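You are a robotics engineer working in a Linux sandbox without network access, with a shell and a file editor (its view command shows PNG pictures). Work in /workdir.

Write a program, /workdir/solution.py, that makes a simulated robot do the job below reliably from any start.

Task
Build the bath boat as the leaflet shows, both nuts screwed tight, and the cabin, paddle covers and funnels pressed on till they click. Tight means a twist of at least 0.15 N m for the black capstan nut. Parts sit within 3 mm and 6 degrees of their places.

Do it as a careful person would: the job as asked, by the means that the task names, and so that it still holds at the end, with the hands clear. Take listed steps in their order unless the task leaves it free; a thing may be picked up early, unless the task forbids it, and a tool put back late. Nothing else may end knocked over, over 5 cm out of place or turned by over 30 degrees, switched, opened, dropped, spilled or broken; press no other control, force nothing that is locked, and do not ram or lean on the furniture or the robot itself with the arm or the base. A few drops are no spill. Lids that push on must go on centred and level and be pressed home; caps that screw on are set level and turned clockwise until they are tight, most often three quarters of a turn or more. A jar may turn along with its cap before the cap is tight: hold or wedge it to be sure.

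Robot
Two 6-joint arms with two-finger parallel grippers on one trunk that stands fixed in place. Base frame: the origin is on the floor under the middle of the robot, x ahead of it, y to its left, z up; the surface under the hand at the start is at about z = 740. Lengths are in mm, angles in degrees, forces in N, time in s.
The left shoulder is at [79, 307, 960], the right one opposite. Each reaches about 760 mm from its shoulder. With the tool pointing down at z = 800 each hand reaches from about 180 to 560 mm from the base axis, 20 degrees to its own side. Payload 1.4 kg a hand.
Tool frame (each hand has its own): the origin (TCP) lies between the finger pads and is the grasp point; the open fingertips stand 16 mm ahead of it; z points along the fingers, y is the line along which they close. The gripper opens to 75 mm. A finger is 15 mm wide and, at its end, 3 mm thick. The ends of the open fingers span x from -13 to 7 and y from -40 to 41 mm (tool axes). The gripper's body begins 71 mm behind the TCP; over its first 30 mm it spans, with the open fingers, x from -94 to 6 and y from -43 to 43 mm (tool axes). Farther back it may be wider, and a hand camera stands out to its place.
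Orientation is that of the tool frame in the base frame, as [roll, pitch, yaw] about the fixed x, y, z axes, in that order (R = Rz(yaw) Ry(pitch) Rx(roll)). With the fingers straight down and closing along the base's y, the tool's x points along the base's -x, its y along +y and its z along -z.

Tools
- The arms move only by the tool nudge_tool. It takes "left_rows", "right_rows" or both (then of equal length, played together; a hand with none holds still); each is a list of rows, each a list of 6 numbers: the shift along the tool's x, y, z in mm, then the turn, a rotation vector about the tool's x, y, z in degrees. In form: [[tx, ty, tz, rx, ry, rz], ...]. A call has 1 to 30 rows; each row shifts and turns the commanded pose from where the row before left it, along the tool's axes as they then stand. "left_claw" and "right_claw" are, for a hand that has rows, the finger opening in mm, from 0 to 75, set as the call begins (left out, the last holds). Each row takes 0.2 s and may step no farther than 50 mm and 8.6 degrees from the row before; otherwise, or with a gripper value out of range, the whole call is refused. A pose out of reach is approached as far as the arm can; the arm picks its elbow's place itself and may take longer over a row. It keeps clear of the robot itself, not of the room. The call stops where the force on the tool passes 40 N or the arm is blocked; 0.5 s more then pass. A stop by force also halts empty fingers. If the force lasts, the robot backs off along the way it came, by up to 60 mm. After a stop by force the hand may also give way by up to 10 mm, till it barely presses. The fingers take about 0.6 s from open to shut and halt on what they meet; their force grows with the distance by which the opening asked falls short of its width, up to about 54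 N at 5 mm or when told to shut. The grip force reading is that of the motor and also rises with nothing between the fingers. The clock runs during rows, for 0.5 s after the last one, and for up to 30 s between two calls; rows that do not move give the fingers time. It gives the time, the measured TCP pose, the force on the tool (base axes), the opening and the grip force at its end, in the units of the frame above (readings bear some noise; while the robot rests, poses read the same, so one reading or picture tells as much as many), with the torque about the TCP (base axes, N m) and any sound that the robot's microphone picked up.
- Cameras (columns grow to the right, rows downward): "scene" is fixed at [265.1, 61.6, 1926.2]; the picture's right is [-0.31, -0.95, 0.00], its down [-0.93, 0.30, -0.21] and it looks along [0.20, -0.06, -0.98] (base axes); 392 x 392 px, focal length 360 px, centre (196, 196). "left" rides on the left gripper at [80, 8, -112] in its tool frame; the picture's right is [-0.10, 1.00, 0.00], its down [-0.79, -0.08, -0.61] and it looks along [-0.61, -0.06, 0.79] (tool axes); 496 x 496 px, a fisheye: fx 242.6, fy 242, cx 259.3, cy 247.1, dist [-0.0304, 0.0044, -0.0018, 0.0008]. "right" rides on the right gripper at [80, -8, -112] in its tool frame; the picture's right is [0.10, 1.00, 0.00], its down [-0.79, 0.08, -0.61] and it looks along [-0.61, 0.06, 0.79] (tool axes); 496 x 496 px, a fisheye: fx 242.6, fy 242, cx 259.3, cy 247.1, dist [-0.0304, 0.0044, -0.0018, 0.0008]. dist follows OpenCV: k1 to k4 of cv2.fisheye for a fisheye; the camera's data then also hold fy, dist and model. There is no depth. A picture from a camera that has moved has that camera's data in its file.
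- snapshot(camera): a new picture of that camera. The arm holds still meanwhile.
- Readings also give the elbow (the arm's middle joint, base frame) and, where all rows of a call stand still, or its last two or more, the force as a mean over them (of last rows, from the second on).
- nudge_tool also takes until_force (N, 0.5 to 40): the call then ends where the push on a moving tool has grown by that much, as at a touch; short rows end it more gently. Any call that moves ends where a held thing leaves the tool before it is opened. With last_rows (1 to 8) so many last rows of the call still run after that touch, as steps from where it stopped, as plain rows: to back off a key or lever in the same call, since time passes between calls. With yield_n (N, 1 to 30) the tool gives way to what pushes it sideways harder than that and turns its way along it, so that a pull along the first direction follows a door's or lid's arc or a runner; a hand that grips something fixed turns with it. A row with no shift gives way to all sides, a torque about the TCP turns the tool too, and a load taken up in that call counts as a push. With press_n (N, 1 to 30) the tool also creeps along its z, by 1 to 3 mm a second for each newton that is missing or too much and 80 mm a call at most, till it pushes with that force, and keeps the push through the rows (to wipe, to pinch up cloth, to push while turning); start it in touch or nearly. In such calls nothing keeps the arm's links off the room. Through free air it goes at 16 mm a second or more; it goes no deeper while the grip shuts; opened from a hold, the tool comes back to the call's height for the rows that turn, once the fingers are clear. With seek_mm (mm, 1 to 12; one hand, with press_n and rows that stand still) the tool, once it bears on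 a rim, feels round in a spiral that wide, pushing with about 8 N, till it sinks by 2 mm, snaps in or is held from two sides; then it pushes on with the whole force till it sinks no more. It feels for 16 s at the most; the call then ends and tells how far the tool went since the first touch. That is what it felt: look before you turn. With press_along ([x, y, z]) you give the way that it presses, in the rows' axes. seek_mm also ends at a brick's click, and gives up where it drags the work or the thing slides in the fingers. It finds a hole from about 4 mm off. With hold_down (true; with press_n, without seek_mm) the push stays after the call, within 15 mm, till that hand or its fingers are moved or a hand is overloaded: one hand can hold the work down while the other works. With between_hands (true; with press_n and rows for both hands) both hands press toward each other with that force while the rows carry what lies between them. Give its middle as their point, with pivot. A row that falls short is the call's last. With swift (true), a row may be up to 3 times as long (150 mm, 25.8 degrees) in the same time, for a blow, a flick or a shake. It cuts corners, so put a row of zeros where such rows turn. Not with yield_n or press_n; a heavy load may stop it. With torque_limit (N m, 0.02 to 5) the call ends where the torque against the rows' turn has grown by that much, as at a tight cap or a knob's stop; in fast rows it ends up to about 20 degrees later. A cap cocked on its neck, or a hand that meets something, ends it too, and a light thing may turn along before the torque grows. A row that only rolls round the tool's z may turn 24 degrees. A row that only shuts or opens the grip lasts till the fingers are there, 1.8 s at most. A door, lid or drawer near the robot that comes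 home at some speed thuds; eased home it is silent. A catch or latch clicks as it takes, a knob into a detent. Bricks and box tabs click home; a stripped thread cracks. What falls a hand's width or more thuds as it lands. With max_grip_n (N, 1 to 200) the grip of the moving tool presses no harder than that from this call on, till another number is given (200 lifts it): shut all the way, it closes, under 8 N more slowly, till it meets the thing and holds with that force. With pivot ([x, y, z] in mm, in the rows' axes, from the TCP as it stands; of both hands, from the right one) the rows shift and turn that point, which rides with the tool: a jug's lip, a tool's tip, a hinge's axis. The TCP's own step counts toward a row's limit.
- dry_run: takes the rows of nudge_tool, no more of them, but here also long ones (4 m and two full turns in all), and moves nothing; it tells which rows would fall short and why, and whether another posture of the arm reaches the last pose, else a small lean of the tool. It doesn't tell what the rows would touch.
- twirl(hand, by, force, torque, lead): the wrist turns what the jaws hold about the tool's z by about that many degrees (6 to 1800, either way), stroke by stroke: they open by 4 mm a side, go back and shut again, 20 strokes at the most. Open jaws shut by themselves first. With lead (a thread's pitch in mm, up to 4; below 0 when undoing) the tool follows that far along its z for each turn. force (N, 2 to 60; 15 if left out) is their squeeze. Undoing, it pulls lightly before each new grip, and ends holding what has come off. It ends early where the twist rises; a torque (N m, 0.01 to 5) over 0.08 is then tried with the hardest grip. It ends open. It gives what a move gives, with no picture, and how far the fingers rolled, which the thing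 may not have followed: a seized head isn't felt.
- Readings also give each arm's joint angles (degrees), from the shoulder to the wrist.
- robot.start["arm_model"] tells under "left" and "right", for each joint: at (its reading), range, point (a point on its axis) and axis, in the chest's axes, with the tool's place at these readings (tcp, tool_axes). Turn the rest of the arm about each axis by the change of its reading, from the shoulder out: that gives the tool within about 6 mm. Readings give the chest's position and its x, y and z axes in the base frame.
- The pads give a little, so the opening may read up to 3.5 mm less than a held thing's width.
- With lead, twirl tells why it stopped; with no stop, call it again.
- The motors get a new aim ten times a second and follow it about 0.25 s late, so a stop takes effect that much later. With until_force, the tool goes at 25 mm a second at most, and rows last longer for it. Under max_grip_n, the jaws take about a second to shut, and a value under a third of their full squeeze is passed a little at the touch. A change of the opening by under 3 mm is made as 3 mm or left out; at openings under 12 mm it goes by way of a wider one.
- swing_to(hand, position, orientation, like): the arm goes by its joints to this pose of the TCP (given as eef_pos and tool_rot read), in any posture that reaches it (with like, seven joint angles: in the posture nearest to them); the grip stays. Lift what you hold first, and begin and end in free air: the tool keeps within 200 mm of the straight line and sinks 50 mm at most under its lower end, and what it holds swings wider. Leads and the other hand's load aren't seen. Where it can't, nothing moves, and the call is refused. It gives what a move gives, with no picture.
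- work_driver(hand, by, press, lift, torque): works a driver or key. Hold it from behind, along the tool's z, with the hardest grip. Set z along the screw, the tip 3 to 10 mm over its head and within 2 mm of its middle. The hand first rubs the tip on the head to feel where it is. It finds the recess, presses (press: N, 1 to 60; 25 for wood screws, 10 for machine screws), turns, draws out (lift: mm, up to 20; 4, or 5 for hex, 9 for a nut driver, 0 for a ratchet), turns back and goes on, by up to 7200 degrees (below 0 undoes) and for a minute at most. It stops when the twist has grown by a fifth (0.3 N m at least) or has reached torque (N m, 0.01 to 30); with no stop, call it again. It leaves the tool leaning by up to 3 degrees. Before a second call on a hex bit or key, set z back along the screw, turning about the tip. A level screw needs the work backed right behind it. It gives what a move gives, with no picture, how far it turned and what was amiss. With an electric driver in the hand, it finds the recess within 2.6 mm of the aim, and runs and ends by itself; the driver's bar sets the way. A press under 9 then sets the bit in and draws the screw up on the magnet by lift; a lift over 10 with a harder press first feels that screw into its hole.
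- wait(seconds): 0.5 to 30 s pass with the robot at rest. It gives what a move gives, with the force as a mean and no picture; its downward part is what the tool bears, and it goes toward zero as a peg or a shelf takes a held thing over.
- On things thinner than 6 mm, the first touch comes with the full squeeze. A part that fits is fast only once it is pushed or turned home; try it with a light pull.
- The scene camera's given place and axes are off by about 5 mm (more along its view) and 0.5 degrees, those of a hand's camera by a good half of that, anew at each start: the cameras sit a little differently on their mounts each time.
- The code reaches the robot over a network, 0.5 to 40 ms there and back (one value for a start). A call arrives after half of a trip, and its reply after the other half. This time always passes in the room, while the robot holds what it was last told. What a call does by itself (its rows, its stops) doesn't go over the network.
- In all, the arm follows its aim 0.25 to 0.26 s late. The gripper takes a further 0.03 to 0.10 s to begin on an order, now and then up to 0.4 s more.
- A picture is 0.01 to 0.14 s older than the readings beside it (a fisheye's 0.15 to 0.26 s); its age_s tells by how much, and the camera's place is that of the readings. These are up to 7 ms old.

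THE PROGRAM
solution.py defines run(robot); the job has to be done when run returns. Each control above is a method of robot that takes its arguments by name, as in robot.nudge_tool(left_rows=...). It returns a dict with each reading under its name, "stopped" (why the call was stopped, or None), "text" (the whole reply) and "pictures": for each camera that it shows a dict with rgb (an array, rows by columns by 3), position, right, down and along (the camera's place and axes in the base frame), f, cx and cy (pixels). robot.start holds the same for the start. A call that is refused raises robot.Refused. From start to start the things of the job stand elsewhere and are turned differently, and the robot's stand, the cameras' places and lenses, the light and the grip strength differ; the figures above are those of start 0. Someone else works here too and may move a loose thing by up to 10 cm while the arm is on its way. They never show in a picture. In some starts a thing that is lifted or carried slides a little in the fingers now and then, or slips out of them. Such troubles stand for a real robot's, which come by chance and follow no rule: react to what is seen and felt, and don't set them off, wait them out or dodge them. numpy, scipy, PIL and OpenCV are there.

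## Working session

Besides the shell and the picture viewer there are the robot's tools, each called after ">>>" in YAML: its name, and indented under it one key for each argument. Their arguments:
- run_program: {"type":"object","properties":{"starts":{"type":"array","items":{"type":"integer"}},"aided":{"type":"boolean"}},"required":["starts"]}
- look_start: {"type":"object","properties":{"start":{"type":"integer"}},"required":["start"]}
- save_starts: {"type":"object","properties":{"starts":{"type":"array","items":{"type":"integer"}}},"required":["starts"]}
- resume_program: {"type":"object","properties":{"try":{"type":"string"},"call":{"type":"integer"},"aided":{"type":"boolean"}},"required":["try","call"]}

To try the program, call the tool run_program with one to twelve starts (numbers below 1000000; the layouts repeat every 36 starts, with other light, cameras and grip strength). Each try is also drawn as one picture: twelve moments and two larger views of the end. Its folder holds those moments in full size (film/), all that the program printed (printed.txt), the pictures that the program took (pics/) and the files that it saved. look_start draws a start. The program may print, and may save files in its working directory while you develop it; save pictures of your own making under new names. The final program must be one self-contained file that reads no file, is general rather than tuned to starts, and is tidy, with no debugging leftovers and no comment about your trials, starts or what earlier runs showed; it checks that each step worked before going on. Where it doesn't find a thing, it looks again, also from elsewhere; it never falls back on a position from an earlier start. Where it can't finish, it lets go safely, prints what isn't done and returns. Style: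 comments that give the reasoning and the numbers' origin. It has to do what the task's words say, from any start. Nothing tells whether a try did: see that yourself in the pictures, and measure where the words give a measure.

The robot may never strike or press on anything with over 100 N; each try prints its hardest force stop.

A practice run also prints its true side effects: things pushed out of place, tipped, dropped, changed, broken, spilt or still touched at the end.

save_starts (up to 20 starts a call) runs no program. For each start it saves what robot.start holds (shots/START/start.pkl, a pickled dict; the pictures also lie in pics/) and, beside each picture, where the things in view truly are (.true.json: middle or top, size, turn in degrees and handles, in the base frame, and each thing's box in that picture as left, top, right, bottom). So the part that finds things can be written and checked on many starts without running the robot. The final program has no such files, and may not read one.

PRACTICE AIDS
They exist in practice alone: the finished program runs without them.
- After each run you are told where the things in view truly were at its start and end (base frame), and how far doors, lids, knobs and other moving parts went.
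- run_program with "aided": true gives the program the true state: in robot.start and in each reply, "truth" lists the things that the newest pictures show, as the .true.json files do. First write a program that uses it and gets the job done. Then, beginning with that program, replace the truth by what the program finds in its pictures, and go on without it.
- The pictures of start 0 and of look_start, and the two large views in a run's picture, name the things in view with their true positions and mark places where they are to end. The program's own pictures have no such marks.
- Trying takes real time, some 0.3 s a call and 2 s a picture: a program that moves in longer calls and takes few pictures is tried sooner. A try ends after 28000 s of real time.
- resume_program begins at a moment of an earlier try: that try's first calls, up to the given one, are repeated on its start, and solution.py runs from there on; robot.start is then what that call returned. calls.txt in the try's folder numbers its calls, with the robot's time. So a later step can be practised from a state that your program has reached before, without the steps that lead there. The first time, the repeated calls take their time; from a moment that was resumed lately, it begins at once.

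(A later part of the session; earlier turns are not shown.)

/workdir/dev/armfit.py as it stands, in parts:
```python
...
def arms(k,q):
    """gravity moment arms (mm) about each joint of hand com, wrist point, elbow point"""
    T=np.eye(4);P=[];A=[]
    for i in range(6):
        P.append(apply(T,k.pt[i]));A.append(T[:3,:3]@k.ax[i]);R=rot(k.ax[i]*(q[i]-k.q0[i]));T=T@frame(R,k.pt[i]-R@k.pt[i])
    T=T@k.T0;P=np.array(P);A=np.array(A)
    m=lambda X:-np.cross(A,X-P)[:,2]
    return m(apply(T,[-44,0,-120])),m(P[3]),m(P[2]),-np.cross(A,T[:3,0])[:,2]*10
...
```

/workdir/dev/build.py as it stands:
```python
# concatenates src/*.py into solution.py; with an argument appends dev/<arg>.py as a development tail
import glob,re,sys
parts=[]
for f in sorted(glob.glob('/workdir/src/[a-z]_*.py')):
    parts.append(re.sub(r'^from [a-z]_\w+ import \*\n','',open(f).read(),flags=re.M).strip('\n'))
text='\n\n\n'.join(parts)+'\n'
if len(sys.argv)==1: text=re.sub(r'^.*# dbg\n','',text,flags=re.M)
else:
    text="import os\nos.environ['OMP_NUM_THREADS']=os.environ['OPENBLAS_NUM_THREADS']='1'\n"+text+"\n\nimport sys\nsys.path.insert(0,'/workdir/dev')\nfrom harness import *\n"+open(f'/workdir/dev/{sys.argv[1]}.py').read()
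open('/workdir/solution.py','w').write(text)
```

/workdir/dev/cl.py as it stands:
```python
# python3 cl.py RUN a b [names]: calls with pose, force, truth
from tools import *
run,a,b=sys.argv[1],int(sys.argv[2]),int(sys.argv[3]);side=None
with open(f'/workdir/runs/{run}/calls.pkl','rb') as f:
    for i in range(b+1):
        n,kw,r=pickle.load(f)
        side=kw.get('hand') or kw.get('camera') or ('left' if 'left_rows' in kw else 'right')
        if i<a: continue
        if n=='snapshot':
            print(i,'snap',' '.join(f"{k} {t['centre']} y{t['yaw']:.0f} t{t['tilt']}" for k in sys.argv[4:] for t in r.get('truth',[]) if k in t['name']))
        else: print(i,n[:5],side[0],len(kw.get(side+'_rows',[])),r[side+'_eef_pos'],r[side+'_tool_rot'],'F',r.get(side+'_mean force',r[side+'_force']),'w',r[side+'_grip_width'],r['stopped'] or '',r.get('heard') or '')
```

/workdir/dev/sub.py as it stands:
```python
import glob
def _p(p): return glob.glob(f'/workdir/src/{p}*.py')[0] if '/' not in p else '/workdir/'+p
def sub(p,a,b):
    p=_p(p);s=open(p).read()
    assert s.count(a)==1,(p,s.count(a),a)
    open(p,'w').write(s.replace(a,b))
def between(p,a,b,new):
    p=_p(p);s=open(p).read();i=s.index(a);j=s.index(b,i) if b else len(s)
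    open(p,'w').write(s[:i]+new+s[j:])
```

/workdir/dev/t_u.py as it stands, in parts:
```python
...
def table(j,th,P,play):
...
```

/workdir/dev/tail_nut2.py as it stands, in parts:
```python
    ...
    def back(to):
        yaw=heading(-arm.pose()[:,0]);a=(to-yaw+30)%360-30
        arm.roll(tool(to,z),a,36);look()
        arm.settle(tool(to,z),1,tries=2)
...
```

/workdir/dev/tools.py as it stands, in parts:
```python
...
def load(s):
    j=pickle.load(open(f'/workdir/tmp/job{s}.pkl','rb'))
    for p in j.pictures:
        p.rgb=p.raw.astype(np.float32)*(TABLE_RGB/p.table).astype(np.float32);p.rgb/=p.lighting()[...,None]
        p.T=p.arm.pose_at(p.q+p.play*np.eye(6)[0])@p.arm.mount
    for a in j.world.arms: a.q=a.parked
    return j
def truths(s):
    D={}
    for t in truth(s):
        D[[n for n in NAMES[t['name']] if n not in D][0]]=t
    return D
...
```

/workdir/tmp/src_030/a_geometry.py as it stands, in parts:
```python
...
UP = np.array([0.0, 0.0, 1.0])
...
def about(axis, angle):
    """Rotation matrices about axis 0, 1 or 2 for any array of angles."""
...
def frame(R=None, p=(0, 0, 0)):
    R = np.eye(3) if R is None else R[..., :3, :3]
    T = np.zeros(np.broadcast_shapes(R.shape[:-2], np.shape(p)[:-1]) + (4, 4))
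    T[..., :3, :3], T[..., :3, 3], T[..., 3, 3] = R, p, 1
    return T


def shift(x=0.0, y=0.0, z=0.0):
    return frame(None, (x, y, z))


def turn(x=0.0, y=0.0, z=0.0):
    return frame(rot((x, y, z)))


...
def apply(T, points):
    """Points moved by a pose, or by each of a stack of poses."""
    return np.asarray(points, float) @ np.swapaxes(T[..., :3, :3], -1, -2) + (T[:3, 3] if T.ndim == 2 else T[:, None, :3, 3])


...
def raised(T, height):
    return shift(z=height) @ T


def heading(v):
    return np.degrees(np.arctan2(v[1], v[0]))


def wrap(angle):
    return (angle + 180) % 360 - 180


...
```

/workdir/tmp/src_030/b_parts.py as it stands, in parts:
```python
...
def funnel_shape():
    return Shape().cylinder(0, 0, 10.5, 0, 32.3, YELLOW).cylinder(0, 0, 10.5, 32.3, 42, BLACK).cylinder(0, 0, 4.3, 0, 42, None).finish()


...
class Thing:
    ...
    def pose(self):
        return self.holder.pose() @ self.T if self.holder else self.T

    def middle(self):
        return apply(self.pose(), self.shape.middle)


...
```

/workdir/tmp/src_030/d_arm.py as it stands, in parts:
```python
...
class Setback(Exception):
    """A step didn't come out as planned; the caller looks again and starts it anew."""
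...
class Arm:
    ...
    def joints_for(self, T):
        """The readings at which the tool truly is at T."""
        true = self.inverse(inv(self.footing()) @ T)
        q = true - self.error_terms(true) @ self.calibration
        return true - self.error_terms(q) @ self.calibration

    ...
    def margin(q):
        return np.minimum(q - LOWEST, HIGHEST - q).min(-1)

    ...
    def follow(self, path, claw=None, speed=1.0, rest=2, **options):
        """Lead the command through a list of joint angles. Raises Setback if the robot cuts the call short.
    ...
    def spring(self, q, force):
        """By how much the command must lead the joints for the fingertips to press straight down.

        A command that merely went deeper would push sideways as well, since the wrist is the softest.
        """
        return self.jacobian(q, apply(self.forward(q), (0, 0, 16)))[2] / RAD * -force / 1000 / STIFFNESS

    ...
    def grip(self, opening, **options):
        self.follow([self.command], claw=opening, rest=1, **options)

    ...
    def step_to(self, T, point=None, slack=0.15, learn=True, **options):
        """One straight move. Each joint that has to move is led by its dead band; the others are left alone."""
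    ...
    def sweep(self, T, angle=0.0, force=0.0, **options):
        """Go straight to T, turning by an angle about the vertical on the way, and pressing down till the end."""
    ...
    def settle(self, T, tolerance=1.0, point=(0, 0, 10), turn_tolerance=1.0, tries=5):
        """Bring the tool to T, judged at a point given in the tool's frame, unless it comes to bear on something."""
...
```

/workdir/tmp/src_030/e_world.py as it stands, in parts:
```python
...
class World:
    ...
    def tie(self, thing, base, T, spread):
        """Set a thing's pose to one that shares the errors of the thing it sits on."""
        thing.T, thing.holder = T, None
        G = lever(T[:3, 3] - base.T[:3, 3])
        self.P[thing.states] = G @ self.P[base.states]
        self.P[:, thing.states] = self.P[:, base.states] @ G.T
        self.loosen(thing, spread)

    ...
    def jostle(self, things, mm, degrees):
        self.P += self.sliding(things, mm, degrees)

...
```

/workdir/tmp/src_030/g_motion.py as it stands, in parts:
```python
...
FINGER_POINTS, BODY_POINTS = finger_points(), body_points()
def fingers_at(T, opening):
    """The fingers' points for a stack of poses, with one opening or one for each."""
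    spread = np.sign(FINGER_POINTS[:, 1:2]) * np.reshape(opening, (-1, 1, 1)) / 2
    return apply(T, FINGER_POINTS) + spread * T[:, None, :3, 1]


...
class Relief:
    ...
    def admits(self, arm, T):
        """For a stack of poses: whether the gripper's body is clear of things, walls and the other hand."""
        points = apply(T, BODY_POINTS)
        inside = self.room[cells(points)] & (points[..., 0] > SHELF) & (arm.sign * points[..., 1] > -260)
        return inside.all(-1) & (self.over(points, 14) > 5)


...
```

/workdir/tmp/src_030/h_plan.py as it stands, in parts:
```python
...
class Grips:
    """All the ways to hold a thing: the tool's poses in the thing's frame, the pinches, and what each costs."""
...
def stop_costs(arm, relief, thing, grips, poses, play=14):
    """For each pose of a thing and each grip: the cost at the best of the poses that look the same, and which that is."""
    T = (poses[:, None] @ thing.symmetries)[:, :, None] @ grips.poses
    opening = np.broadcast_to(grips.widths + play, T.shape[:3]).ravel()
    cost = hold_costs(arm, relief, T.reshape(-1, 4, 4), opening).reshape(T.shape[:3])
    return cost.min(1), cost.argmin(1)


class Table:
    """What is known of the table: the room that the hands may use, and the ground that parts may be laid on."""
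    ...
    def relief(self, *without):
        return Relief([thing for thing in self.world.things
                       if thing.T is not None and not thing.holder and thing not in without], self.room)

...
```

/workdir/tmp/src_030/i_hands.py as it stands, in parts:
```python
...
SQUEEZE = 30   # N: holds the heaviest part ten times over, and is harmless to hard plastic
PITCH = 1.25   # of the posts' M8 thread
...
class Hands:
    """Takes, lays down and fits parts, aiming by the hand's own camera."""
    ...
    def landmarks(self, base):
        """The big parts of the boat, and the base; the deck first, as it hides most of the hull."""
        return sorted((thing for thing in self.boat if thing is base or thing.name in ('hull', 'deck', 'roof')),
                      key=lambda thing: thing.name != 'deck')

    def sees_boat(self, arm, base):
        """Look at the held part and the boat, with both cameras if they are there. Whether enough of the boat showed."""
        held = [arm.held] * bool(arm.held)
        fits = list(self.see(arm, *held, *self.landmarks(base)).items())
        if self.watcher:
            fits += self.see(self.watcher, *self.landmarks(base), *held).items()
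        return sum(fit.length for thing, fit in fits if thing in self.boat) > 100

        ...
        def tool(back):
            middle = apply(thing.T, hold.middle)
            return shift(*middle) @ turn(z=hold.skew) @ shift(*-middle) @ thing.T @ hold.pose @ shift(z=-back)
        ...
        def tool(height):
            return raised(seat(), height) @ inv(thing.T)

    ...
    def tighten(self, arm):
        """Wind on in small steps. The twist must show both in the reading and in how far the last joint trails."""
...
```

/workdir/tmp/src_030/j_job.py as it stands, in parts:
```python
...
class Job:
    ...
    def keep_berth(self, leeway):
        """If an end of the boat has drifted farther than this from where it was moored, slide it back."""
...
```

```bash
cd /workdir && cat > dev/e7.py <<'EOF'
from sub import sub, between
sub('i_hands', '''        if not self.sees_boat(arm, base):
            self.landmarks(None)[0].lost = True
            raise Setback('the boat is not where it was')
''', '''        self.check_boat(arm, base)
''')
sub('i_hands', '''    def approach(self, arm, T, base''', '''    def check_boat(self, arm, base):
        if not self.sees_boat(arm, base):
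            self.landmarks(None)[0].lost = True
            raise Setback('the boat is not where it was')

    def approach(self, arm, T, base''')
between('i_hands', "        for _ in range(3600 // stroke):", "    def tighten(", '''        for count in range(3600 // stroke):
            arm.settle(tool(start), 1.5, tries=3)
            if arm.force[2] > 8:
                raise Setback(f'a finger has come down on top of the {nut.name}')
            arm.follow([arm.command] * 2 + [arm.q + arm.spring(arm.q, 13)], claw=0, max_grip_n=SQUEEZE)
            if abs(arm.opening - 26) > 4:
                raise Setback(f'the fingers missed the {nut.name}')
            # No stroke is quite centred, so each walks the boat off a little; the next one brings it back.
            way = np.clip((seat - tool(0))[:3, 3], -7, 7) * [1, 1, 0] - PITCH * stroke / 360 * UP
            tight = count == 0 and gap <= slot.rest / 2 and self.tighten(arm)   # after a setback it may be down already
            try:
                if not tight:
                    arm.sweep(frame(tool(start - stroke), arm.pose()[:3, 3] + way), -stroke, 13, torque_limit=0.1)
            except Setback:
                tight = self.tighten(arm)
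            turned = wrap(start - heading(-arm.pose()[:, 0]) - 100) + 100
            print('   stroke', round(turned), arm.force, arm.torque, arm.opening, arm.pose()[:3, 3] - tool(0)[:3, 3], way)   # dbg
            gap = 0 if tight else max(gap - PITCH * turned / 360, 0)
            world.tie(nut, base, raised(base.T @ slot.T, gap), [0.2] * 6)
            if tight:
                arm.grip(40)
                arm.step_to(raised(arm.pose(), 45), learn=False, speed=0.25)
            else:
                arm.sweep(frame(tool(start), np.r_[arm.pose()[:2, 3], tool(0, 3)[2, 3]]), turned, claw=40)
            world.jostle(self.boat, 4, 3)
            self.check_boat(arm, base)
            if tight:
                return arm
        raise Setback(f'the {nut.name} does not get tight')

''')
sub('j_job', '''        for _ in range(10):
            try:
                if reason:''', '''        for attempt in range(10):
            try:
                if attempt:''')
sub('j_job', '''                if step == self.mount and self.moored is not None and (not reason or isinstance(reason, OutOfReach)):
                    self.keep_berth(20 if reason else 80)
''', '''                if step == self.mount and self.moored is not None:
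                    self.keep_berth(20 if isinstance(reason, OutOfReach) else 80 if attempt < 4 else np.inf)
''')
EOF
cd dev && python3 e7.py && cd .. && python3 dev/build.py tail_steps && rm -rf tmp/src_031 && cp -r src tmp/src_031 && cat dev/last
```

```text
99
```

>>> run_program:
  starts: [0,5,16,17,18,19,44,49]
  aided: true

```text
start 0: the program ran to its end; ended at 2014 s after 1042 calls; force stops 0; side effects: none; picture: runs/031_start0/film.png
truly, at the start (base frame, mm): blue boat hull middle [467.0, -81.0, 770.0], turned 124.0 degrees; steel ballast bar middle [298.0, -369.0, 750.0], turned 36.0 degrees; orange paddle wheels middle [536.0, -469.0, 774.0], turned -103.0 degrees; yellow rudder middle [629.0, -420.0, 745.0], turned -129.0 degrees; brown boat deck middle [650.0, -187.0, 751.0], turned -103.0 degrees; teal cabin roof middle [660.0, 94.0, 748.0], turned 66.0 degrees; cream wheelhouse middle [353.0, -483.0, 754.0], turned -149.0 degrees; white mast middle [541.0, -557.0, 787.0], turned -103.0 degrees; life ring middle [434.0, 200.0, 745.0], turned -47.0 degrees; black capstan nut middle [403.0, 111.0, 749.0], turned 9.0 degrees; black capstan nut middle [570.0, 130.0, 749.0], turned 51.0 degrees; red paddle cover middle [512.0, 219.0, 749.0], turned -133.0 degrees; green paddle cover middle [637.0, 266.0, 749.0], turned -160.0 degrees; white boat cabin middle [397.0, -383.0, 760.0], turned -51.0 degrees; yellow boat funnel middle [654.0, -578.0, 751.0], turned -171.0 degrees; yellow boat funnel middle [504.0, -308.0, 751.0], turned 155.0 degrees
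truly, at the end (base frame, mm): blue boat hull middle [408.0, -3.0, 770.0], turned 82.0 degrees; orange paddle wheels middle [407.0, 5.0, 771.0], turned -98.0 degrees; yellow rudder middle [389.0, -150.0, 769.0], turned 82.0 degrees; brown boat deck middle [410.0, 15.0, 791.0], turned 82.0 degrees; teal cabin roof middle [410.0, 9.0, 828.0], turned 82.0 degrees; cream wheelhouse middle [414.0, 41.0, 839.0], turned -7.0 degrees; white mast middle [425.0, 123.0, 825.0], turned -42.0 degrees; life ring middle [395.0, -112.0, 791.0], turned -7.0 degrees; black capstan nut middle [399.0, -71.0, 795.0], turned 165.0 degrees; black capstan nut middle [420.0, 87.0, 795.0], turned -117.0 degrees; red paddle cover middle [368.0, 10.0, 795.0], turned 83.0 degrees; green paddle cover middle [449.0, -1.0, 795.0], turned 83.0 degrees; white boat cabin middle [409.0, 9.0, 812.0], turned 82.0 degrees; yellow boat funnel middle [409.0, 7.0, 846.0], turned 44.0 degrees; yellow boat funnel middle [405.0, -21.0, 846.0], turned -67.0 degrees; wooden parts holder middle [527.0, -508.0, 758.0], turned -103.0 degrees
0:62 1:99 2:146 3:181 4:232 5:288 6:399 7:523 8:588 9:683 10:751 11:784 12:824 13:931 14:965 15:994 16:1040 17:1042
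failed []

start 5: the program ran to its end; ended at 2063 s after 1079 calls; force stops 0; side effects: none; picture: runs/031_start5/film.png
truly, at the start (base frame, mm): blue boat hull middle [437.0, 81.0, 770.0], turned -100.0 degrees; steel ballast bar middle [260.0, -332.0, 750.0], turned 66.0 degrees; orange paddle wheels middle [436.0, -252.0, 774.0], turned -107.0 degrees; yellow rudder middle [302.0, -10.0, 745.0], turned 86.0 degrees; brown boat deck middle [538.0, 36.0, 751.0], turned -95.0 degrees; teal cabin roof middle [563.0, 473.0, 748.0], turned 124.0 degrees; cream wheelhouse middle [320.0, 84.0, 754.0], turned 76.0 degrees; white mast middle [436.0, -340.0, 787.0], turned -107.0 degrees; life ring middle [327.0, 290.0, 745.0], turned 42.0 degrees; black capstan nut middle [280.0, 154.0, 749.0], turned -19.0 degrees; black capstan nut middle [335.0, 151.0, 749.0], turned 56.0 degrees; red paddle cover middle [528.0, 288.0, 749.0], turned 87.0 degrees; green paddle cover middle [356.0, 452.0, 749.0], turned 144.0 degrees; white boat cabin middle [408.0, -153.0, 760.0], turned 157.0 degrees; yellow boat funnel middle [564.0, -199.0, 751.0], turned 105.0 degrees; yellow boat funnel middle [327.0, -297.0, 751.0], turned 85.0 degrees
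truly, at the end (base frame, mm): blue boat hull middle [402.0, 9.0, 770.0], turned -85.0 degrees; orange paddle wheels middle [403.0, 2.0, 771.0], turned -85.0 degrees; yellow rudder middle [390.0, 157.0, 769.0], turned 95.0 degrees; brown boat deck middle [403.0, -8.0, 791.0], turned -85.0 degrees; teal cabin roof middle [403.0, -2.0, 828.0], turned -85.0 degrees; cream wheelhouse middle [406.0, -34.0, 839.0], turned 94.0 degrees; white mast middle [413.0, -119.0, 825.0], turned 136.0 degrees; life ring middle [394.0, 120.0, 791.0], turned 137.0 degrees; black capstan nut middle [410.0, -81.0, 795.0], turned 147.0 degrees; black capstan nut middle [396.0, 78.0, 795.0], turned -62.0 degrees; red paddle cover middle [443.0, 6.0, 795.0], turned -86.0 degrees; green paddle cover middle [361.0, -1.0, 795.0], turned -86.0 degrees; white boat cabin middle [402.0, -2.0, 812.0], turned -85.0 degrees; yellow boat funnel middle [400.0, 28.0, 846.0], turned 74.0 degrees; yellow boat funnel middle [402.0, 0.0, 846.0], turned -73.0 degrees; wooden parts holder middle [425.0, -292.0, 758.0], turned -106.0 degrees
0:62 1:98 2:159 3:187 4:220 5:253 6:352 7:470 8:547 9:700 10:767 11:830 12:906 13:989 14:1016 15:1044 16:1077 17:1079
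failed []

start 16: the program ran to its end; ended at 2381 s after 1087 calls; force stops 0; side effects: none; picture: runs/031_start16/film.png
truly, at the start (base frame, mm): blue boat hull middle [514.0, 126.0, 770.0], turned 101.0 degrees; steel ballast bar middle [433.0, 82.0, 750.0], turned 165.0 degrees; orange paddle wheels middle [674.0, -136.0, 774.0], turned -80.0 degrees; yellow rudder middle [634.0, -250.0, 749.0], turned -113.0 degrees; brown boat deck middle [627.0, 147.0, 751.0], turned -79.0 degrees; teal cabin roof middle [613.0, 445.0, 748.0], turned 34.0 degrees; cream wheelhouse middle [503.0, -113.0, 754.0], turned -147.0 degrees; white mast middle [713.0, -214.0, 787.0], turned -80.0 degrees; life ring middle [377.0, 324.0, 745.0], turned 24.0 degrees; black capstan nut middle [347.0, 104.0, 749.0], turned -35.0 degrees; black capstan nut middle [338.0, -7.0, 749.0], turned 55.0 degrees; red paddle cover middle [383.0, 499.0, 749.0], turned -22.0 degrees; green paddle cover middle [303.0, 448.0, 749.0], turned -172.0 degrees; white boat cabin middle [505.0, -357.0, 760.0], turned 165.0 degrees; yellow boat funnel middle [701.0, -26.0, 751.0], turned 48.0 degrees; yellow boat funnel middle [616.0, -63.0, 751.0], turned -48.0 degrees
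truly, at the end (base frame, mm): blue boat hull middle [404.0, -52.0, 770.0], turned 114.0 degrees; orange paddle wheels middle [401.0, -45.0, 771.0], turned -66.0 degrees; yellow rudder middle [466.0, -187.0, 769.0], turned 115.0 degrees; brown boat deck middle [398.0, -37.0, 791.0], turned 115.0 degrees; teal cabin roof middle [400.0, -42.0, 828.0], turned 115.0 degrees; cream wheelhouse middle [386.0, -14.0, 839.0], turned 115.0 degrees; white mast middle [351.0, 65.0, 825.0], turned 9.0 degrees; life ring middle [452.0, -153.0, 791.0], turned 10.0 degrees; black capstan nut middle [433.0, -115.0, 795.0], turned -108.0 degrees; black capstan nut middle [367.0, 31.0, 795.0], turned -149.0 degrees; red paddle cover middle [365.0, -64.0, 795.0], turned 115.0 degrees; green paddle cover middle [439.0, -30.0, 795.0], turned 113.0 degrees; white boat cabin middle [400.0, -43.0, 812.0], turned 115.0 degrees; yellow boat funnel middle [705.0, 3.0, 761.0], turned 167.0 degrees; yellow boat funnel middle [401.0, -45.0, 846.0], turned -6.0 degrees
0:63 1:97 2:151 3:180 4:236 5:281 6:385 7:496 8:582 9:666 10:734 11:782 12:877 13:938 14:962 15:1013 16:1084 17:1087
failed ['first funnel']

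start 17: the program ran to its end; ended at 2050 s after 1027 calls; force stops 0; side effects: none; picture: runs/031_start17/film.png
truly, at the start (base frame, mm): blue boat hull middle [551.0, -81.0, 770.0], turned -93.0 degrees; steel ballast bar middle [450.0, -403.0, 750.0], turned 23.0 degrees; orange paddle wheels middle [574.0, -383.0, 774.0], turned -100.0 degrees; yellow rudder middle [362.0, -227.0, 745.0], turned 130.0 degrees; brown boat deck middle [655.0, -83.0, 751.0], turned -97.0 degrees; teal cabin roof middle [583.0, 322.0, 748.0], turned 46.0 degrees; cream wheelhouse middle [526.0, -290.0, 754.0], turned -34.0 degrees; white mast middle [585.0, -470.0, 787.0], turned -100.0 degrees; life ring middle [397.0, 190.0, 745.0], turned 5.0 degrees; black capstan nut middle [445.0, 381.0, 749.0], turned -26.0 degrees; black capstan nut middle [510.0, 232.0, 749.0], turned 178.0 degrees; red paddle cover middle [591.0, 189.0, 749.0], turned -109.0 degrees; green paddle cover middle [469.0, 108.0, 749.0], turned -169.0 degrees; white boat cabin middle [424.0, -1.0, 760.0], turned -175.0 degrees; yellow boat funnel middle [395.0, -100.0, 751.0], turned -3.0 degrees; yellow boat funnel middle [364.0, -341.0, 751.0], turned 89.0 degrees
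truly, at the end (base frame, mm): blue boat hull middle [394.0, -18.0, 770.0], turned -76.0 degrees; orange paddle wheels middle [395.0, -25.0, 771.0], turned 104.0 degrees; yellow rudder middle [359.0, 127.0, 769.0], turned 104.0 degrees; brown boat deck middle [398.0, -35.0, 791.0], turned -77.0 degrees; teal cabin roof middle [398.0, -29.0, 828.0], turned -76.0 degrees; cream wheelhouse middle [405.0, -60.0, 839.0], turned 104.0 degrees; white mast middle [424.0, -146.0, 825.0], turned 86.0 degrees; life ring middle [371.0, 88.0, 791.0], turned 48.0 degrees; black capstan nut middle [416.0, -106.0, 795.0], turned 122.0 degrees; black capstan nut middle [378.0, 49.0, 795.0], turned 120.0 degrees; red paddle cover middle [436.0, -15.0, 795.0], turned -76.0 degrees; green paddle cover middle [357.0, -34.0, 795.0], turned -76.0 degrees; white boat cabin middle [397.0, -29.0, 812.0], turned -76.0 degrees; yellow boat funnel middle [390.0, 0.0, 846.0], turned 64.0 degrees; yellow boat funnel middle [397.0, -27.0, 846.0], turned -76.0 degrees; wooden parts holder middle [567.0, -422.0, 758.0], turned -100.0 degrees
0:62 1:119 2:165 3:194 4:249 5:295 6:392 7:515 8:588 9:663 10:707 11:737 12:830 13:925 14:956 15:992 16:1026 17:1027
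failed []

start 18: the program ran to its end; ended at 1777 s after 891 calls; force stops 0; side effects: none; picture: runs/031_start18/film.png
truly, at the start (base frame, mm): blue boat hull middle [396.0, -113.0, 770.0], turned -97.0 degrees; steel ballast bar middle [325.0, -315.0, 750.0], turned -65.0 degrees; orange paddle wheels middle [418.0, -404.0, 774.0], turned -98.0 degrees; yellow rudder middle [354.0, -591.0, 745.0], turned -169.0 degrees; brown boat deck middle [530.0, -86.0, 751.0], turned -102.0 degrees; teal cabin roof middle [644.0, 237.0, 748.0], turned -80.0 degrees; cream wheelhouse middle [226.0, -358.0, 754.0], turned 96.0 degrees; white mast middle [431.0, -491.0, 787.0], turned -98.0 degrees; life ring middle [306.0, 203.0, 745.0], turned -68.0 degrees; black capstan nut middle [389.0, 122.0, 749.0], turned 155.0 degrees; black capstan nut middle [282.0, 56.0, 749.0], turned -81.0 degrees; red paddle cover middle [425.0, 186.0, 749.0], turned 9.0 degrees; green paddle cover middle [272.0, 121.0, 749.0], turned 162.0 degrees; white boat cabin middle [567.0, -459.0, 760.0], turned -144.0 degrees; yellow boat funnel middle [308.0, -109.0, 751.0], turned -172.0 degrees; yellow boat funnel middle [283.0, -170.0, 751.0], turned -1.0 degrees
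truly, at the end (base frame, mm): blue boat hull middle [421.0, -118.0, 770.0], turned -103.0 degrees; orange paddle wheels middle [419.0, -125.0, 771.0], turned -103.0 degrees; yellow rudder middle [455.0, 26.0, 769.0], turned 77.0 degrees; brown boat deck middle [417.0, -134.0, 791.0], turned -103.0 degrees; teal cabin roof middle [418.0, -129.0, 828.0], turned -104.0 degrees; cream wheelhouse middle [411.0, -161.0, 839.0], turned -14.0 degrees; white mast middle [392.0, -243.0, 825.0], turned 86.0 degrees; life ring middle [446.0, -11.0, 791.0], turned -53.0 degrees; black capstan nut middle [401.0, -207.0, 795.0], turned -23.0 degrees; black capstan nut middle [437.0, -51.0, 795.0], turned -41.0 degrees; red paddle cover middle [459.0, -134.0, 795.0], turned -103.0 degrees; green paddle cover middle [380.0, -115.0, 795.0], turned -105.0 degrees; white boat cabin middle [418.0, -128.0, 812.0], turned -103.0 degrees; yellow boat funnel middle [425.0, -99.0, 846.0], turned -74.0 degrees; yellow boat funnel middle [419.0, -126.0, 846.0], turned -25.0 degrees; wooden parts holder middle [413.0, -442.0, 758.0], turned -98.0 degrees
0:63 1:63 2:111 3:137 4:219 5:248 6:353 7:459 8:511 9:568 10:635 11:664 12:730 13:803 14:829 15:855 16:889 17:891
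failed []

start 19: the program ran to its end; ended at 2053 s after 1069 calls; force stops 0; side effects: none; picture: runs/031_start19/film.png
truly, at the start (base frame, mm): blue boat hull middle [553.0, -65.0, 770.0], turned -98.0 degrees; steel ballast bar middle [449.0, -250.0, 750.0], turned -140.0 degrees; orange paddle wheels middle [542.0, -434.0, 774.0], turned -108.0 degrees; yellow rudder middle [766.0, -340.0, 745.0], turned 24.0 degrees; brown boat deck middle [686.0, -103.0, 751.0], turned -103.0 degrees; teal cabin roof middle [575.0, 163.0, 748.0], turned -168.0 degrees; cream wheelhouse middle [367.0, -149.0, 754.0], turned -110.0 degrees; white mast middle [540.0, -522.0, 787.0], turned -108.0 degrees; life ring middle [484.0, 252.0, 745.0], turned 51.0 degrees; black capstan nut middle [448.0, 87.0, 749.0], turned 10.0 degrees; black capstan nut middle [402.0, 223.0, 749.0], turned -40.0 degrees; red paddle cover middle [598.0, 274.0, 749.0], turned -130.0 degrees; green paddle cover middle [393.0, -34.0, 749.0], turned -134.0 degrees; white boat cabin middle [537.0, -288.0, 760.0], turned -178.0 degrees; yellow boat funnel middle [667.0, -305.0, 751.0], turned 178.0 degrees; yellow boat funnel middle [393.0, -328.0, 751.0], turned 126.0 degrees
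truly, at the end (base frame, mm): blue boat hull middle [392.0, -10.0, 770.0], turned -80.0 degrees; orange paddle wheels middle [393.0, -17.0, 771.0], turned -79.0 degrees; yellow rudder middle [366.0, 136.0, 769.0], turned 100.0 degrees; brown boat deck middle [395.0, -27.0, 791.0], turned -80.0 degrees; teal cabin roof middle [394.0, -21.0, 828.0], turned -80.0 degrees; cream wheelhouse middle [399.0, -53.0, 839.0], turned -80.0 degrees; white mast middle [415.0, -137.0, 825.0], turned -66.0 degrees; life ring middle [373.0, 100.0, 791.0], turned -149.0 degrees; black capstan nut middle [380.0, 58.0, 795.0], turned 36.0 degrees; black capstan nut middle [408.0, -99.0, 795.0], turned -33.0 degrees; red paddle cover middle [433.0, -9.0, 795.0], turned -79.0 degrees; green paddle cover middle [353.0, -24.0, 795.0], turned -81.0 degrees; white boat cabin middle [394.0, -21.0, 812.0], turned -80.0 degrees; yellow boat funnel middle [394.0, -19.0, 846.0], turned -100.0 degrees; yellow boat funnel middle [389.0, 9.0, 846.0], turned -63.0 degrees; wooden parts holder middle [531.0, -472.0, 758.0], turned -107.0 degrees
0:62 1:118 2:212 3:240 4:279 5:329 6:441 7:569 8:655 9:725 10:803 11:829 12:892 13:962 14:990 15:1027 16:1066 17:1069
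failed []

start 44: the program ran to its end; ended at 2240 s after 1166 calls; force stops 0; side effects: none; picture: runs/031_start44/film.png
truly, at the start (base frame, mm): blue boat hull middle [575.0, 30.0, 770.0], turned -78.0 degrees; steel ballast bar middle [479.0, -117.0, 750.0], turned 101.0 degrees; orange paddle wheels middle [717.0, -230.0, 774.0], turned -96.0 degrees; yellow rudder middle [578.0, -354.0, 745.0], turned -133.0 degrees; brown boat deck middle [695.0, 87.0, 751.0], turned 98.0 degrees; teal cabin roof middle [574.0, 320.0, 748.0], turned 101.0 degrees; cream wheelhouse middle [435.0, -377.0, 754.0], turned 15.0 degrees; white mast middle [733.0, -316.0, 787.0], turned -96.0 degrees; life ring middle [379.0, 276.0, 745.0], turned 69.0 degrees; black capstan nut middle [469.0, 78.0, 749.0], turned 47.0 degrees; black capstan nut middle [436.0, 273.0, 749.0], turned -37.0 degrees; red paddle cover middle [369.0, 399.0, 749.0], turned 67.0 degrees; green paddle cover middle [450.0, 172.0, 749.0], turned 135.0 degrees; white boat cabin middle [411.0, -41.0, 760.0], turned -95.0 degrees; yellow boat funnel middle [616.0, -413.0, 751.0], turned -125.0 degrees; yellow boat funnel middle [385.0, -186.0, 751.0], turned 82.0 degrees
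truly, at the end (base frame, mm): blue boat hull middle [417.0, 3.0, 770.0], turned -77.0 degrees; orange paddle wheels middle [418.0, -3.0, 771.0], turned 104.0 degrees; yellow rudder middle [383.0, 148.0, 769.0], turned 101.0 degrees; brown boat deck middle [421.0, -14.0, 791.0], turned -77.0 degrees; teal cabin roof middle [420.0, -9.0, 828.0], turned -76.0 degrees; cream wheelhouse middle [428.0, -40.0, 839.0], turned -76.0 degrees; white mast middle [447.0, -123.0, 825.0], turned -3.0 degrees; life ring middle [391.0, 108.0, 791.0], turned 89.0 degrees; black capstan nut middle [401.0, 71.0, 795.0], turned -132.0 degrees; black capstan nut middle [438.0, -85.0, 795.0], turned -120.0 degrees; red paddle cover middle [458.0, 5.0, 795.0], turned -77.0 degrees; green paddle cover middle [379.0, -13.0, 795.0], turned -76.0 degrees; white boat cabin middle [419.0, -8.0, 812.0], turned -77.0 degrees; yellow boat funnel middle [419.0, -6.0, 846.0], turned -175.0 degrees; yellow boat funnel middle [412.0, 21.0, 846.0], turned -95.0 degrees
0:62 1:116 2:176 3:208 4:248 5:311 6:432 7:582 8:698 9:764 10:829 11:902 12:969 13:1067 14:1097 15:1133 16:1164 17:1166
failed []

start 49: the program ran to its end; ended at 2245 s after 1192 calls; force stops 0; side effects: none; picture: runs/031_start49/film.png
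truly, at the start (base frame, mm): blue boat hull middle [411.0, 108.0, 770.0], turned -92.0 degrees; steel ballast bar middle [314.0, -76.0, 750.0], turned -107.0 degrees; orange paddle wheels middle [563.0, -241.0, 774.0], turned -83.0 degrees; yellow rudder middle [325.0, 13.0, 745.0], turned -39.0 degrees; brown boat deck middle [533.0, 24.0, 751.0], turned 97.0 degrees; teal cabin roof middle [586.0, 368.0, 748.0], turned -105.0 degrees; cream wheelhouse middle [434.0, -273.0, 754.0], turned -120.0 degrees; white mast middle [598.0, -322.0, 787.0], turned -83.0 degrees; life ring middle [388.0, 368.0, 745.0], turned -173.0 degrees; black capstan nut middle [374.0, 481.0, 749.0], turned -156.0 degrees; black capstan nut middle [483.0, 386.0, 749.0], turned 148.0 degrees; red paddle cover middle [262.0, 231.0, 749.0], turned 174.0 degrees; green paddle cover middle [276.0, 434.0, 749.0], turned -151.0 degrees; white boat cabin middle [400.0, -201.0, 760.0], turned 15.0 degrees; yellow boat funnel middle [287.0, 159.0, 751.0], turned 112.0 degrees; yellow boat funnel middle [710.0, -226.0, 751.0], turned -88.0 degrees
truly, at the end (base frame, mm): blue boat hull middle [425.0, 20.0, 770.0], turned -74.0 degrees; orange paddle wheels middle [427.0, 12.0, 771.0], turned -74.0 degrees; yellow rudder middle [386.0, 162.0, 769.0], turned 106.0 degrees; brown boat deck middle [429.0, 3.0, 791.0], turned -75.0 degrees; teal cabin roof middle [428.0, 8.0, 828.0], turned -75.0 degrees; cream wheelhouse middle [437.0, -23.0, 839.0], turned 16.0 degrees; white mast middle [459.0, -105.0, 825.0], turned 91.0 degrees; life ring middle [397.0, 125.0, 791.0], turned -17.0 degrees; black capstan nut middle [407.0, 86.0, 795.0], turned 124.0 degrees; black capstan nut middle [450.0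, -68.0, 795.0], turned 85.0 degrees; red paddle cover middle [466.0, 24.0, 795.0], turned -74.0 degrees; green paddle cover middle [387.0, 2.0, 795.0], turned -74.0 degrees; white boat cabin middle [427.0, 9.0, 812.0], turned -74.0 degrees; yellow boat funnel middle [427.0, 11.0, 846.0], turned -64.0 degrees; yellow boat funnel middle [419.0, 38.0, 846.0], turned 25.0 degrees; wooden parts holder middle [568.0, -281.0, 758.0], turned -83.0 degrees
0:63 1:100 2:155 3:189 4:288 5:341 6:496 7:662 8:748 9:852 10:911 11:938 12:1004 13:1076 14:1108 15:1148 16:1190 17:1192
failed []
```

```bash
cd /workdir; for d in runs/031_start*; do echo $d; awk '/^==/{st=$2} /SETBACK/{print st": "$0}' $d/log.txt | uniq -c | cut -c1-130| head -12; done; dev/lg 031_16 12 "see|hover|down|sightings" | cut -c1-170 | head -50
```

```text
runs/031_start0
      1 9:   SETBACK no way to put down the green cover
runs/031_start16
      1 4:   SETBACK no way to put down the ballast bar
     10 12:   SETBACK no hand gets at the first funnel
      1 13:   SETBACK the second funnel is not where it was
runs/031_start17
      1 7:   SETBACK a finger has come down on top of the second nut
      1 9:   SETBACK something is in the way of the green cover
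      1 12:   SETBACK the first funnel does not click
runs/031_start18
      1 4:   SETBACK the ballast bar has turned in the fingers
      1 9:   SETBACK a finger has come down on top of the green cover
runs/031_start19
      1 9:   SETBACK something is in the way of the green cover
      1 10:   SETBACK the fingers missed the red cover
runs/031_start44
      1 8:   SETBACK stopped in row 17 (right hand): the held thing left the tool; the commanded pose is now the measured one
      1 11:   SETBACK stopped in row 6 (left hand): the held thing left the tool; the commanded pose is now the measured one
      1 13:   SETBACK stopped in row 8 (right hand): the held thing left the tool; the commanded pose is now the measured one
      1 13:   SETBACK the second funnel does not click
runs/031_start49
      1 4:   SETBACK the ballast bar does not sit right
      1 6:   SETBACK the first nut is not where it was
runs/031_start5
      1 2:   SETBACK the arm fell short
      1 9:   SETBACK the green cover does not go on
== 12 first funnel call 782
 drag first funnel [703 -22 750] 131 right touch [-6 13 33] lean 45 way [-121 70 0] call 782
 find first funnel call 795
 found at [702 -17 750] up [0 1 0] call 801
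 drag first funnel [702 -17 750] 131 right touch [-6 13 32] lean 50 way [-121 70 0] call 801
 find first funnel call 813
 found at [705 -5 750] up [0 1 0] call 819
 drag first funnel [705 -5 750] 131 left touch [-0 13 37] lean 50 way [-121 70 0] call 819
 find first funnel call 830
 found at [729 -32 750] up [0 1 0] call 835
 drag first funnel [729 -32 750] 131 right touch [-6 13 32] lean 55 way [-121 70 0] call 835
 find first funnel call 849
 found at [731 -13 750] up [0 1 0] call 856
 drag first funnel [731 -13 750] 122 right touch [-5 14 32] lean 60 way [-121 70 0] call 856
 find first funnel call 867
 found at [708 7 761] up [0 0 1] call 874
 SETBACK no hand gets at the first funnel
 SETBACK no hand gets at the first funnel
 SETBACK no hand gets at the first funnel
 SETBACK no hand gets at the first funnel
 SETBACK no hand gets at the first funnel
 SETBACK no hand gets at the first funnel
 SETBACK no hand gets at the first funnel
 SETBACK no hand gets at the first funnel
 SETBACK no hand gets at the first funnel
 SETBACK no hand gets at the first funnel
 FAILED first funnel no hand gets at the first funnel
 cpu 720
```

```bash
cd /workdir && cat dev/tools.py | head -30; cat dev/lk.py | head -30; dev/lg 031_16 12 | head -14 | cut -c1-150
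```

```text
from vis import *
from harness import *
from j_job import *
NAMES={'blue boat hull':['hull'],'steel ballast bar':['ballast bar'],'orange paddle wheels':['wheels'],'yellow rudder':['rudder'],'brown boat deck':['deck'],'teal cabin roof':['roof'],'cream wheelhouse':['wheelhouse'],'white mast':['mast'],'life ring':['life ring'],'black capstan nut':['first nut','second nut'],'red paddle cover':['red cover'],'green paddle cover':['green cover'],'white boat cabin':['cabin'],'yellow boat funnel':['first funnel','second funnel']}
def load(s):
    j=pickle.load(open(f'/workdir/tmp/job{s}.pkl','rb'))
    for p in j.pictures:
        p.rgb=p.raw.astype(np.float32)*(TABLE_RGB/p.table).astype(np.float32);p.rgb/=p.lighting()[...,None]
        p.T=p.arm.pose_at(p.q+p.play*np.eye(6)[0])@p.arm.mount
    for a in j.world.arms: a.q=a.parked
    return j
def truths(s):
    D={}
    for t in truth(s):
        D[[n for n in NAMES[t['name']] if n not in D][0]]=t
    return D
def true_poses(t,thing):
    c=np.array(t['centre']);n=thing.name;Z=turn(z=t['yaw']);Rs=[Z]
    if 'cover' in n: Rs=[Z,Z@turn(z=180)]
    if t['tilt']>20:
        if 'funnel' in n: Rs=[turn(z=a)@turn(y=90) for a in range(0,360,15)]
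        else: Rs=[Z@turn(x=a*t['tilt']) for a in(1,-1)]
    return [frame(R,c)@shift(*-thing.shape.middle) for R in Rs]
# python3 lk.py RUN n1 n2:name ... [half=..] [N=..] [raw=1]: overlays of recorded looks
from tools import *
def main(run,*args):
    opt=dict(a.split('=') for a in args if '=' in a);N=int(opt.get('N',330));K={t.name:t for t in kit()}
    want=[a.split(':') for a in args if '=' not in a];ns={int(w[0]) for w in want}
    C={}
    with open(f'/workdir/runs/{run}/calls.pkl','rb') as f:
        for i in range(max(ns)+1):
            c=pickle.load(f)
            if i in ns: C[i]=c
    L=stream(f'/workdir/runs/{run}/looks.pkl');ims=[]
    for w in want:
        n=int(w[0]);ls=[l for l in L if l[0]==n];_,T,side,mount,op,_,_,_,_,poses=ls[-1]
        p=Picture(unpack(C[n][2])['pictures'][side]);p.T=T
        names=[l[5] for l in ls];focus=[k for k in K if w[1] in k][0] if len(w)>1 else names[0]
        items=[(K[k].shape,poses[k]) for k in names];hand=[(hand_shapes(op),inv(mount)),(HAND_BODY,inv(mount))]
        if 'fing' in opt: items.append(hand.pop(0))
        c=p.project(apply(poses[focus],K[focus].shape.middle));half=float(opt.get('half',55))
        if half>200: c=np.array([248,248.])
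        if 'raw' in opt: ims.append(overlay(p,[],N,c,half))
        if opt.get('raw')!='2': ims.append(label(overlay(p,items,N,c,half,hand+[(K[k].shape,poses[k]) for k in poses if k not in names]),str(n)))
    out(grid(ims,min(len(ims),int(opt.get('cols',4)))))
if __name__=='__main__': main(*sys.argv[1:])
== 12 first funnel call 782
 drag first funnel [703 -22 750] 131 right touch [-6 13 33] lean 45 way [-121 70 0] call 782
 #786 see r funne 1.03/207
 #789 see r funne 1.07/232
 find first funnel call 795
 sightings first funnel [(0.8, 619, -59, 750), (0.72, 702, -16, 750)]
 found at [702 -17 750] up [0 1 0] call 801
 drag first funnel [702 -17 750] 131 right touch [-6 13 32] lean 50 way [-121 70 0] call 801
 #804 see r funne 1.07/217
 #808 see r funne 1.06/226
 find first funnel call 813
 sightings first funnel [(0.84, 618, -59, 750), (0.71, 705, -5, 749)]
 found at [705 -5 750] up [0 1 0] call 819
 drag first funnel [705 -5 750] 131 left touch [-0 13 37] lean 50 way [-121 70 0] call 819
```

```bash
cd /workdir/dev && export OMP_NUM_THREADS=1 && python3 lk.py 031_start16 786 789 half=250 N=480 cols=2 && python3 cl.py 031_start16 789 796 funnel 2>&1 | cut -c1-230
cat > st.py <<'EOF'
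# load a saved state as a job (offline)
from tools import *
def state(run,k):
    st=pickle.load(open(f'/workdir/runs/{run}/state{k}.pkl','rb'))
    job=Job(SimpleNamespace(start=pickle.load(open('/workdir/shots/0/start.pkl','rb'))));job.world.P=st['P']
    for a,v in zip(job.world.arms,st['arms']): vars(a).update(v)
    for t in job.things: t.T=st['things'][t.name]
    job.table=Table.__new__(Table);vars(job.table).update(st['tab']);job.table.world=job.world
    job.boat[:]=[job.part[n] for n in st['boat']];job.hands=Hands(job.world,job.table,job.boat)
    return job
EOF
cat > t1.py <<'EOF'
from st import *
j=state('031_start16',11);th=j.part['first funnel'];g=Grips(th);print(th.T.round(2))
for name,rel in (('all',j.table.relief(th)),('notwin',j.table.relief(th,j.part['second funnel'])),('none',j.table.relief(*j.things))):
  for arm in j.world.arms:
    o=[]
    for skew in (0,12,-12,24,-24,36,-36):
        T = shift(*th.middle()) @ turn(z=skew) @ shift(*-th.middle()) @ th.T
        c=stop_costs(arm,rel,th,g,T[None],14+abs(skew)/3)[0][0];o.append((round(c.min(),1),g.widths[c.argmin()]))
    print(name,arm.side,np.array(o).tolist())
EOF
python3 t1.py
```

```text
789 snap funnel [701.0, -26.0, 751.0] y131 t90 funnel [616.0, -63.0, 751.0] y-48 t90
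790 nudge r 2 [696.5, -38.0, 784.7] [-135.3, -3.7, -52.2] F [-3.29, -1.65, 0.79] w 0.0  
791 nudge r 4 [708.2, -32.0, 771.7] [-135.3, -4.3, -51.4] F [-4.74, -2.28, 1.14] w 0.0  
792 nudge r 3 [709.7, -30.3, 772.4] [-133.8, -4.1, -51.3] F [4.08, 1.78, -0.89] w 0.0  
793 nudge r 6 [707.7, -31.2, 768.8] [-134.3, -3.6, -51.5] F [3.21, 1.08, 4.11] w 0.0  
794 nudge r 27 [586.3, 32.5, 761.0] [-135.5, -4.4, -52.8] F [1.5, 0.7, -2.1] w 0.0  
795 nudge r 8 [588.2, 26.9, 802.8] [-135.9, -4.0, -53.0] F [-0.09, -0.15, -1.22] w 0.0  
796 nudge r 29 [296.2, -350.8, 1050.1] [-179.5, 13.4, 168.6] F [1.02, -0.13, 0.88] w 0.0  
[[ -0.66   0.     0.75 687.  ]
 [  0.75   0.     0.66 -35.84]
 [ -0.     1.    -0.   750.45]
 [  0.     0.     0.     1.  ]]
all left [[inf, 21.2], [inf, 21.2], [inf, 21.2], [inf, 21.2], [inf, 21.2], [inf, 21.2], [inf, 21.2]]
all right [[inf, 21.2], [inf, 21.2], [inf, 21.2], [inf, 21.2], [inf, 21.2], [inf, 21.2], [inf, 21.2]]
notwin left [[inf, 21.2], [inf, 21.2], [inf, 21.2], [inf, 21.2], [inf, 21.2], [inf, 21.2], [inf, 21.2]]
notwin right [[inf, 21.2], [inf, 21.2], [inf, 21.2], [inf, 21.2], [inf, 21.2], [inf, 21.2], [inf, 21.2]]
none left [[inf, 21.2], [inf, 21.2], [inf, 21.2], [inf, 21.2], [inf, 21.2], [inf, 21.2], [inf, 21.2]]
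none right [[inf, 21.2], [inf, 21.2], [inf, 21.2], [inf, 21.2], [inf, 21.2], [inf, 21.2], [inf, 21.2]]
```

View /workdir/tmp/m.png

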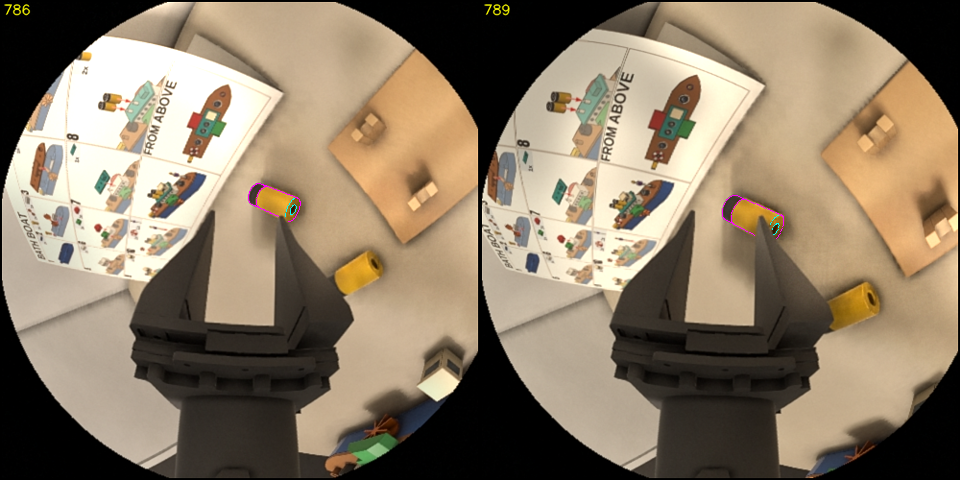

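```bash
cd /workdir/dev && export OMP_NUM_THREADS=1 && cat > t1.py <<'EOF'
from st import *
np.set_printoptions(precision=1,suppress=True,linewidth=200)
j=state('031_start16',11);th=j.part['first funnel'];arm=j.world.arms[1]
print(j.robot.start['arm_model']['right']['range'])
c=apply(th.T,(0,0,14));rel=j.table.relief(th)
for hd in (41,25):
  for lean in (40,50,55,60,65,70):
    T=frame(about(2,hd)@about(1,180-lean),c)@shift(z=-8)
    q=arm.joints_for(np.array([T,T@shift(z=-50),raised(T,45)]));print(hd,lean,q[0],arm.margin(q),rel.admits(arm,T[None]),(apply(T,BODY_POINTS)[:,2].min()-740).round(),(fingers_at(T[None],35)[0][:,2].min()-740).round())
for lean in (30,40,45,50,55,60,65):
    for r in range(760,400,-2):
        T=frame(about(1,180-lean),np.r_[arm.shoulder[:2]+[r,0],750.5])@shift(z=-8)
        if arm.margin(arm.joints_for(np.array([T,T@shift(z=-50),raised(T,45)]))).min()>3: print(lean,r,end='; ');break
EOF
python3 t1.py
```

```text
[[-148.0, 173.0], [-88.0, 118.0], [0.0, 0.0], [2.0, 175.0], [-88.0, 88.0], [2.0, 178.0], [-118.0, 118.0]]
41 40 [ 19.5  88.8  14.3  39.2  73.9 -14.4] [-15.7 -15.7 -15.7] [ True] 33.0 0.0
41 50 [ 18.6  91.5  14.3  26.6  70.7 -12.5] [-15.7  24.1 -15.7] [ True] 9.0 0.0
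41 55 [ 18.1  81.8  37.5   8.   69.3 -11.3] [ 7.5 34.7  8.2] [False] -4.0 1.0
41 60 [17.7 78.2 49.1 -5.  67.9 -9.9] [19.1 42.4 20.6] [False] -19.0 1.0
41 65 [ 17.3  76.9  56.4 -16.2  66.6  -8.4] [26.4 47.8 28.7] [False] -33.0 1.0
41 70 [ 17.   76.9  61.3 -26.4  65.5  -6.6] [31.3 46.5 34.4] [False] -47.0 2.0
25 40 [21.5 88.9 14.3 37.2 85.4 -0.3] [-15.7 -15.7 -15.7] [ True] 33.0 0.0
25 50 [21.4 85.3 27.3 17.7 85.  -0. ] [-2.7 30.6 -3.6] [ True] 9.0 0.0
25 55 [21.3 78.3 45.3  1.7 84.9  0.1] [15.3 40.5 16. ] [False] -4.0 1.0
25 60 [ 21.3  75.6  55.  -10.3  84.7   0.3] [25.  47.9 26.5] [False] -19.0 1.0
25 65 [ 21.2  74.6  61.7 -21.   84.6   0.5] [31.7 49.8 33.9] [False] -33.0 1.0
25 70 [ 21.2  74.9  66.3 -30.9  84.5   0.7] [36.3 44.4 39.3] [False] -47.0 2.0
30 606; 40 648; 45 668; 50 686; 55 702; 60 716; 65 728; 
```

```bash
cd /workdir/dev && export OMP_NUM_THREADS=1 && cat > e8.py <<'EOF'
from sub import sub, between
sub('b_parts', '''    funnel = (funnel_shape(), [YELLOW], [((0, 0, 31), X, 21.2, 0), ((0, 0, 21), Z, 42, 1), ((0, 0, 14), X, 21.2, 2)],
              [level, starboard], [keel_up], 0)
''', '''    funnel = (funnel_shape(), [YELLOW], [((0, 0, z), X, 21.2, cost) for z, cost in ((31, 0), (14, 2), (38, 4), (4, 4))]
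              + [((0, 0, 21), Z, 42, 1)], [level, starboard], [keel_up], 0)
''')
EOF
python3 e8.py; cat > t2.py <<'EOF'
from st import *
from t_q import fake
np.set_printoptions(precision=0,suppress=True,linewidth=200)
far={}
for s in range(20):
    st=pickle.load(open(f'/workdir/shots/{s}/start.pkl','rb'))
    for n,t in truths(s).items():
        far.setdefault(n.split()[-1],[]).append(min(np.hypot(t['centre'][0]-79,t['centre'][1]-y) for y in (307,-307)))
j=state('031_start16',11);j.table.room[:]=True;rel=j.table.relief(*j.things);arm=j.world.arms[1]
for th in j.things:
    if not th.pinches or th.name[:3] in('sec','red'): continue
    g=Grips(th)
    for rest in (th.perches or th.rests[:2 if 'funnel' in th.name or 'cabin' in th.name else 1]):
        o=[]
        for yaw in range(0,360,20) if th.folds or rest[2,2]<.9 else (0,):
            for r in range(730,480,-10):
                T=np.array([shift(arm.shoulder[0]+r,arm.shoulder[1],740)@turn(z=yaw+s)@rest for s in ((0,12,-12,24,-24,36,-36) if th.shape.radius<60 else (0,))])
                if np.isfinite(stop_costs(arm,rel,th,g,T,20)[0].min()): break
            o.append(r//10)
        print(f'{th.name[-8:]:8}',np.sort(far[th.name.split()[-1]])[-3:],*o)
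EOF
time python3 t2.py
```

```text
hull     [523. 532. 568.] 61 62 61 59 56 56 61 62 63 62 63 62 60 56 56 61 61 62
deck     [618. 640. 654.] 66 65 62 66 68 67 65 61 63 64 63 61 65 67 68 66 62 65
wheels   [501. 619. 643.] 71 71 71 71 70 70 71 71 71 71 71 71 71 70 70 71 71 71
rudder   [561. 618. 688.] 62 64 66 66 66 66 66 66 64 62 68 71 71 71 71 71 71 68
cabin    [461. 464. 511.] 69 69 69 68 68 68 68 69 69 69 69 69 68 68 68 68 69 69
cabin    [461. 464. 511.] 67 67 67 66 63 65 69 70 70 70 70 70 71 71 71 71 71 68
en cover [525. 560. 693.] 69 69 69 70 70 70 70 69 69 69 69 69 68 68 68 68 69 69
roof     [552. 569. 619.] 62 62 63 65 65 65 66 68 68 68 68 68 66 65 65 65 63 62
irst nut [523. 607. 642.] 69
t funnel [636. 636. 683.] 69
t funnel [636. 636. 683.] 69 69 70 70 70 70 70 70 69 69 69 70 70 70 70 70 70 69
ife ring [409. 438. 459.] 68
mast     [532. 641. 654.] 68
last bar [419. 443. 601.] 69 69 69 69 69 69 69 69 69 69 69 69 69 69 69 69 69 69
eelhouse [569. 643. 645.] 69 69 69 69 69 69 69 69 69 69 69 69 69 69 69 69 69 69
real	0m21.837s
user	0m19.623s
sys	0m1.287s
```

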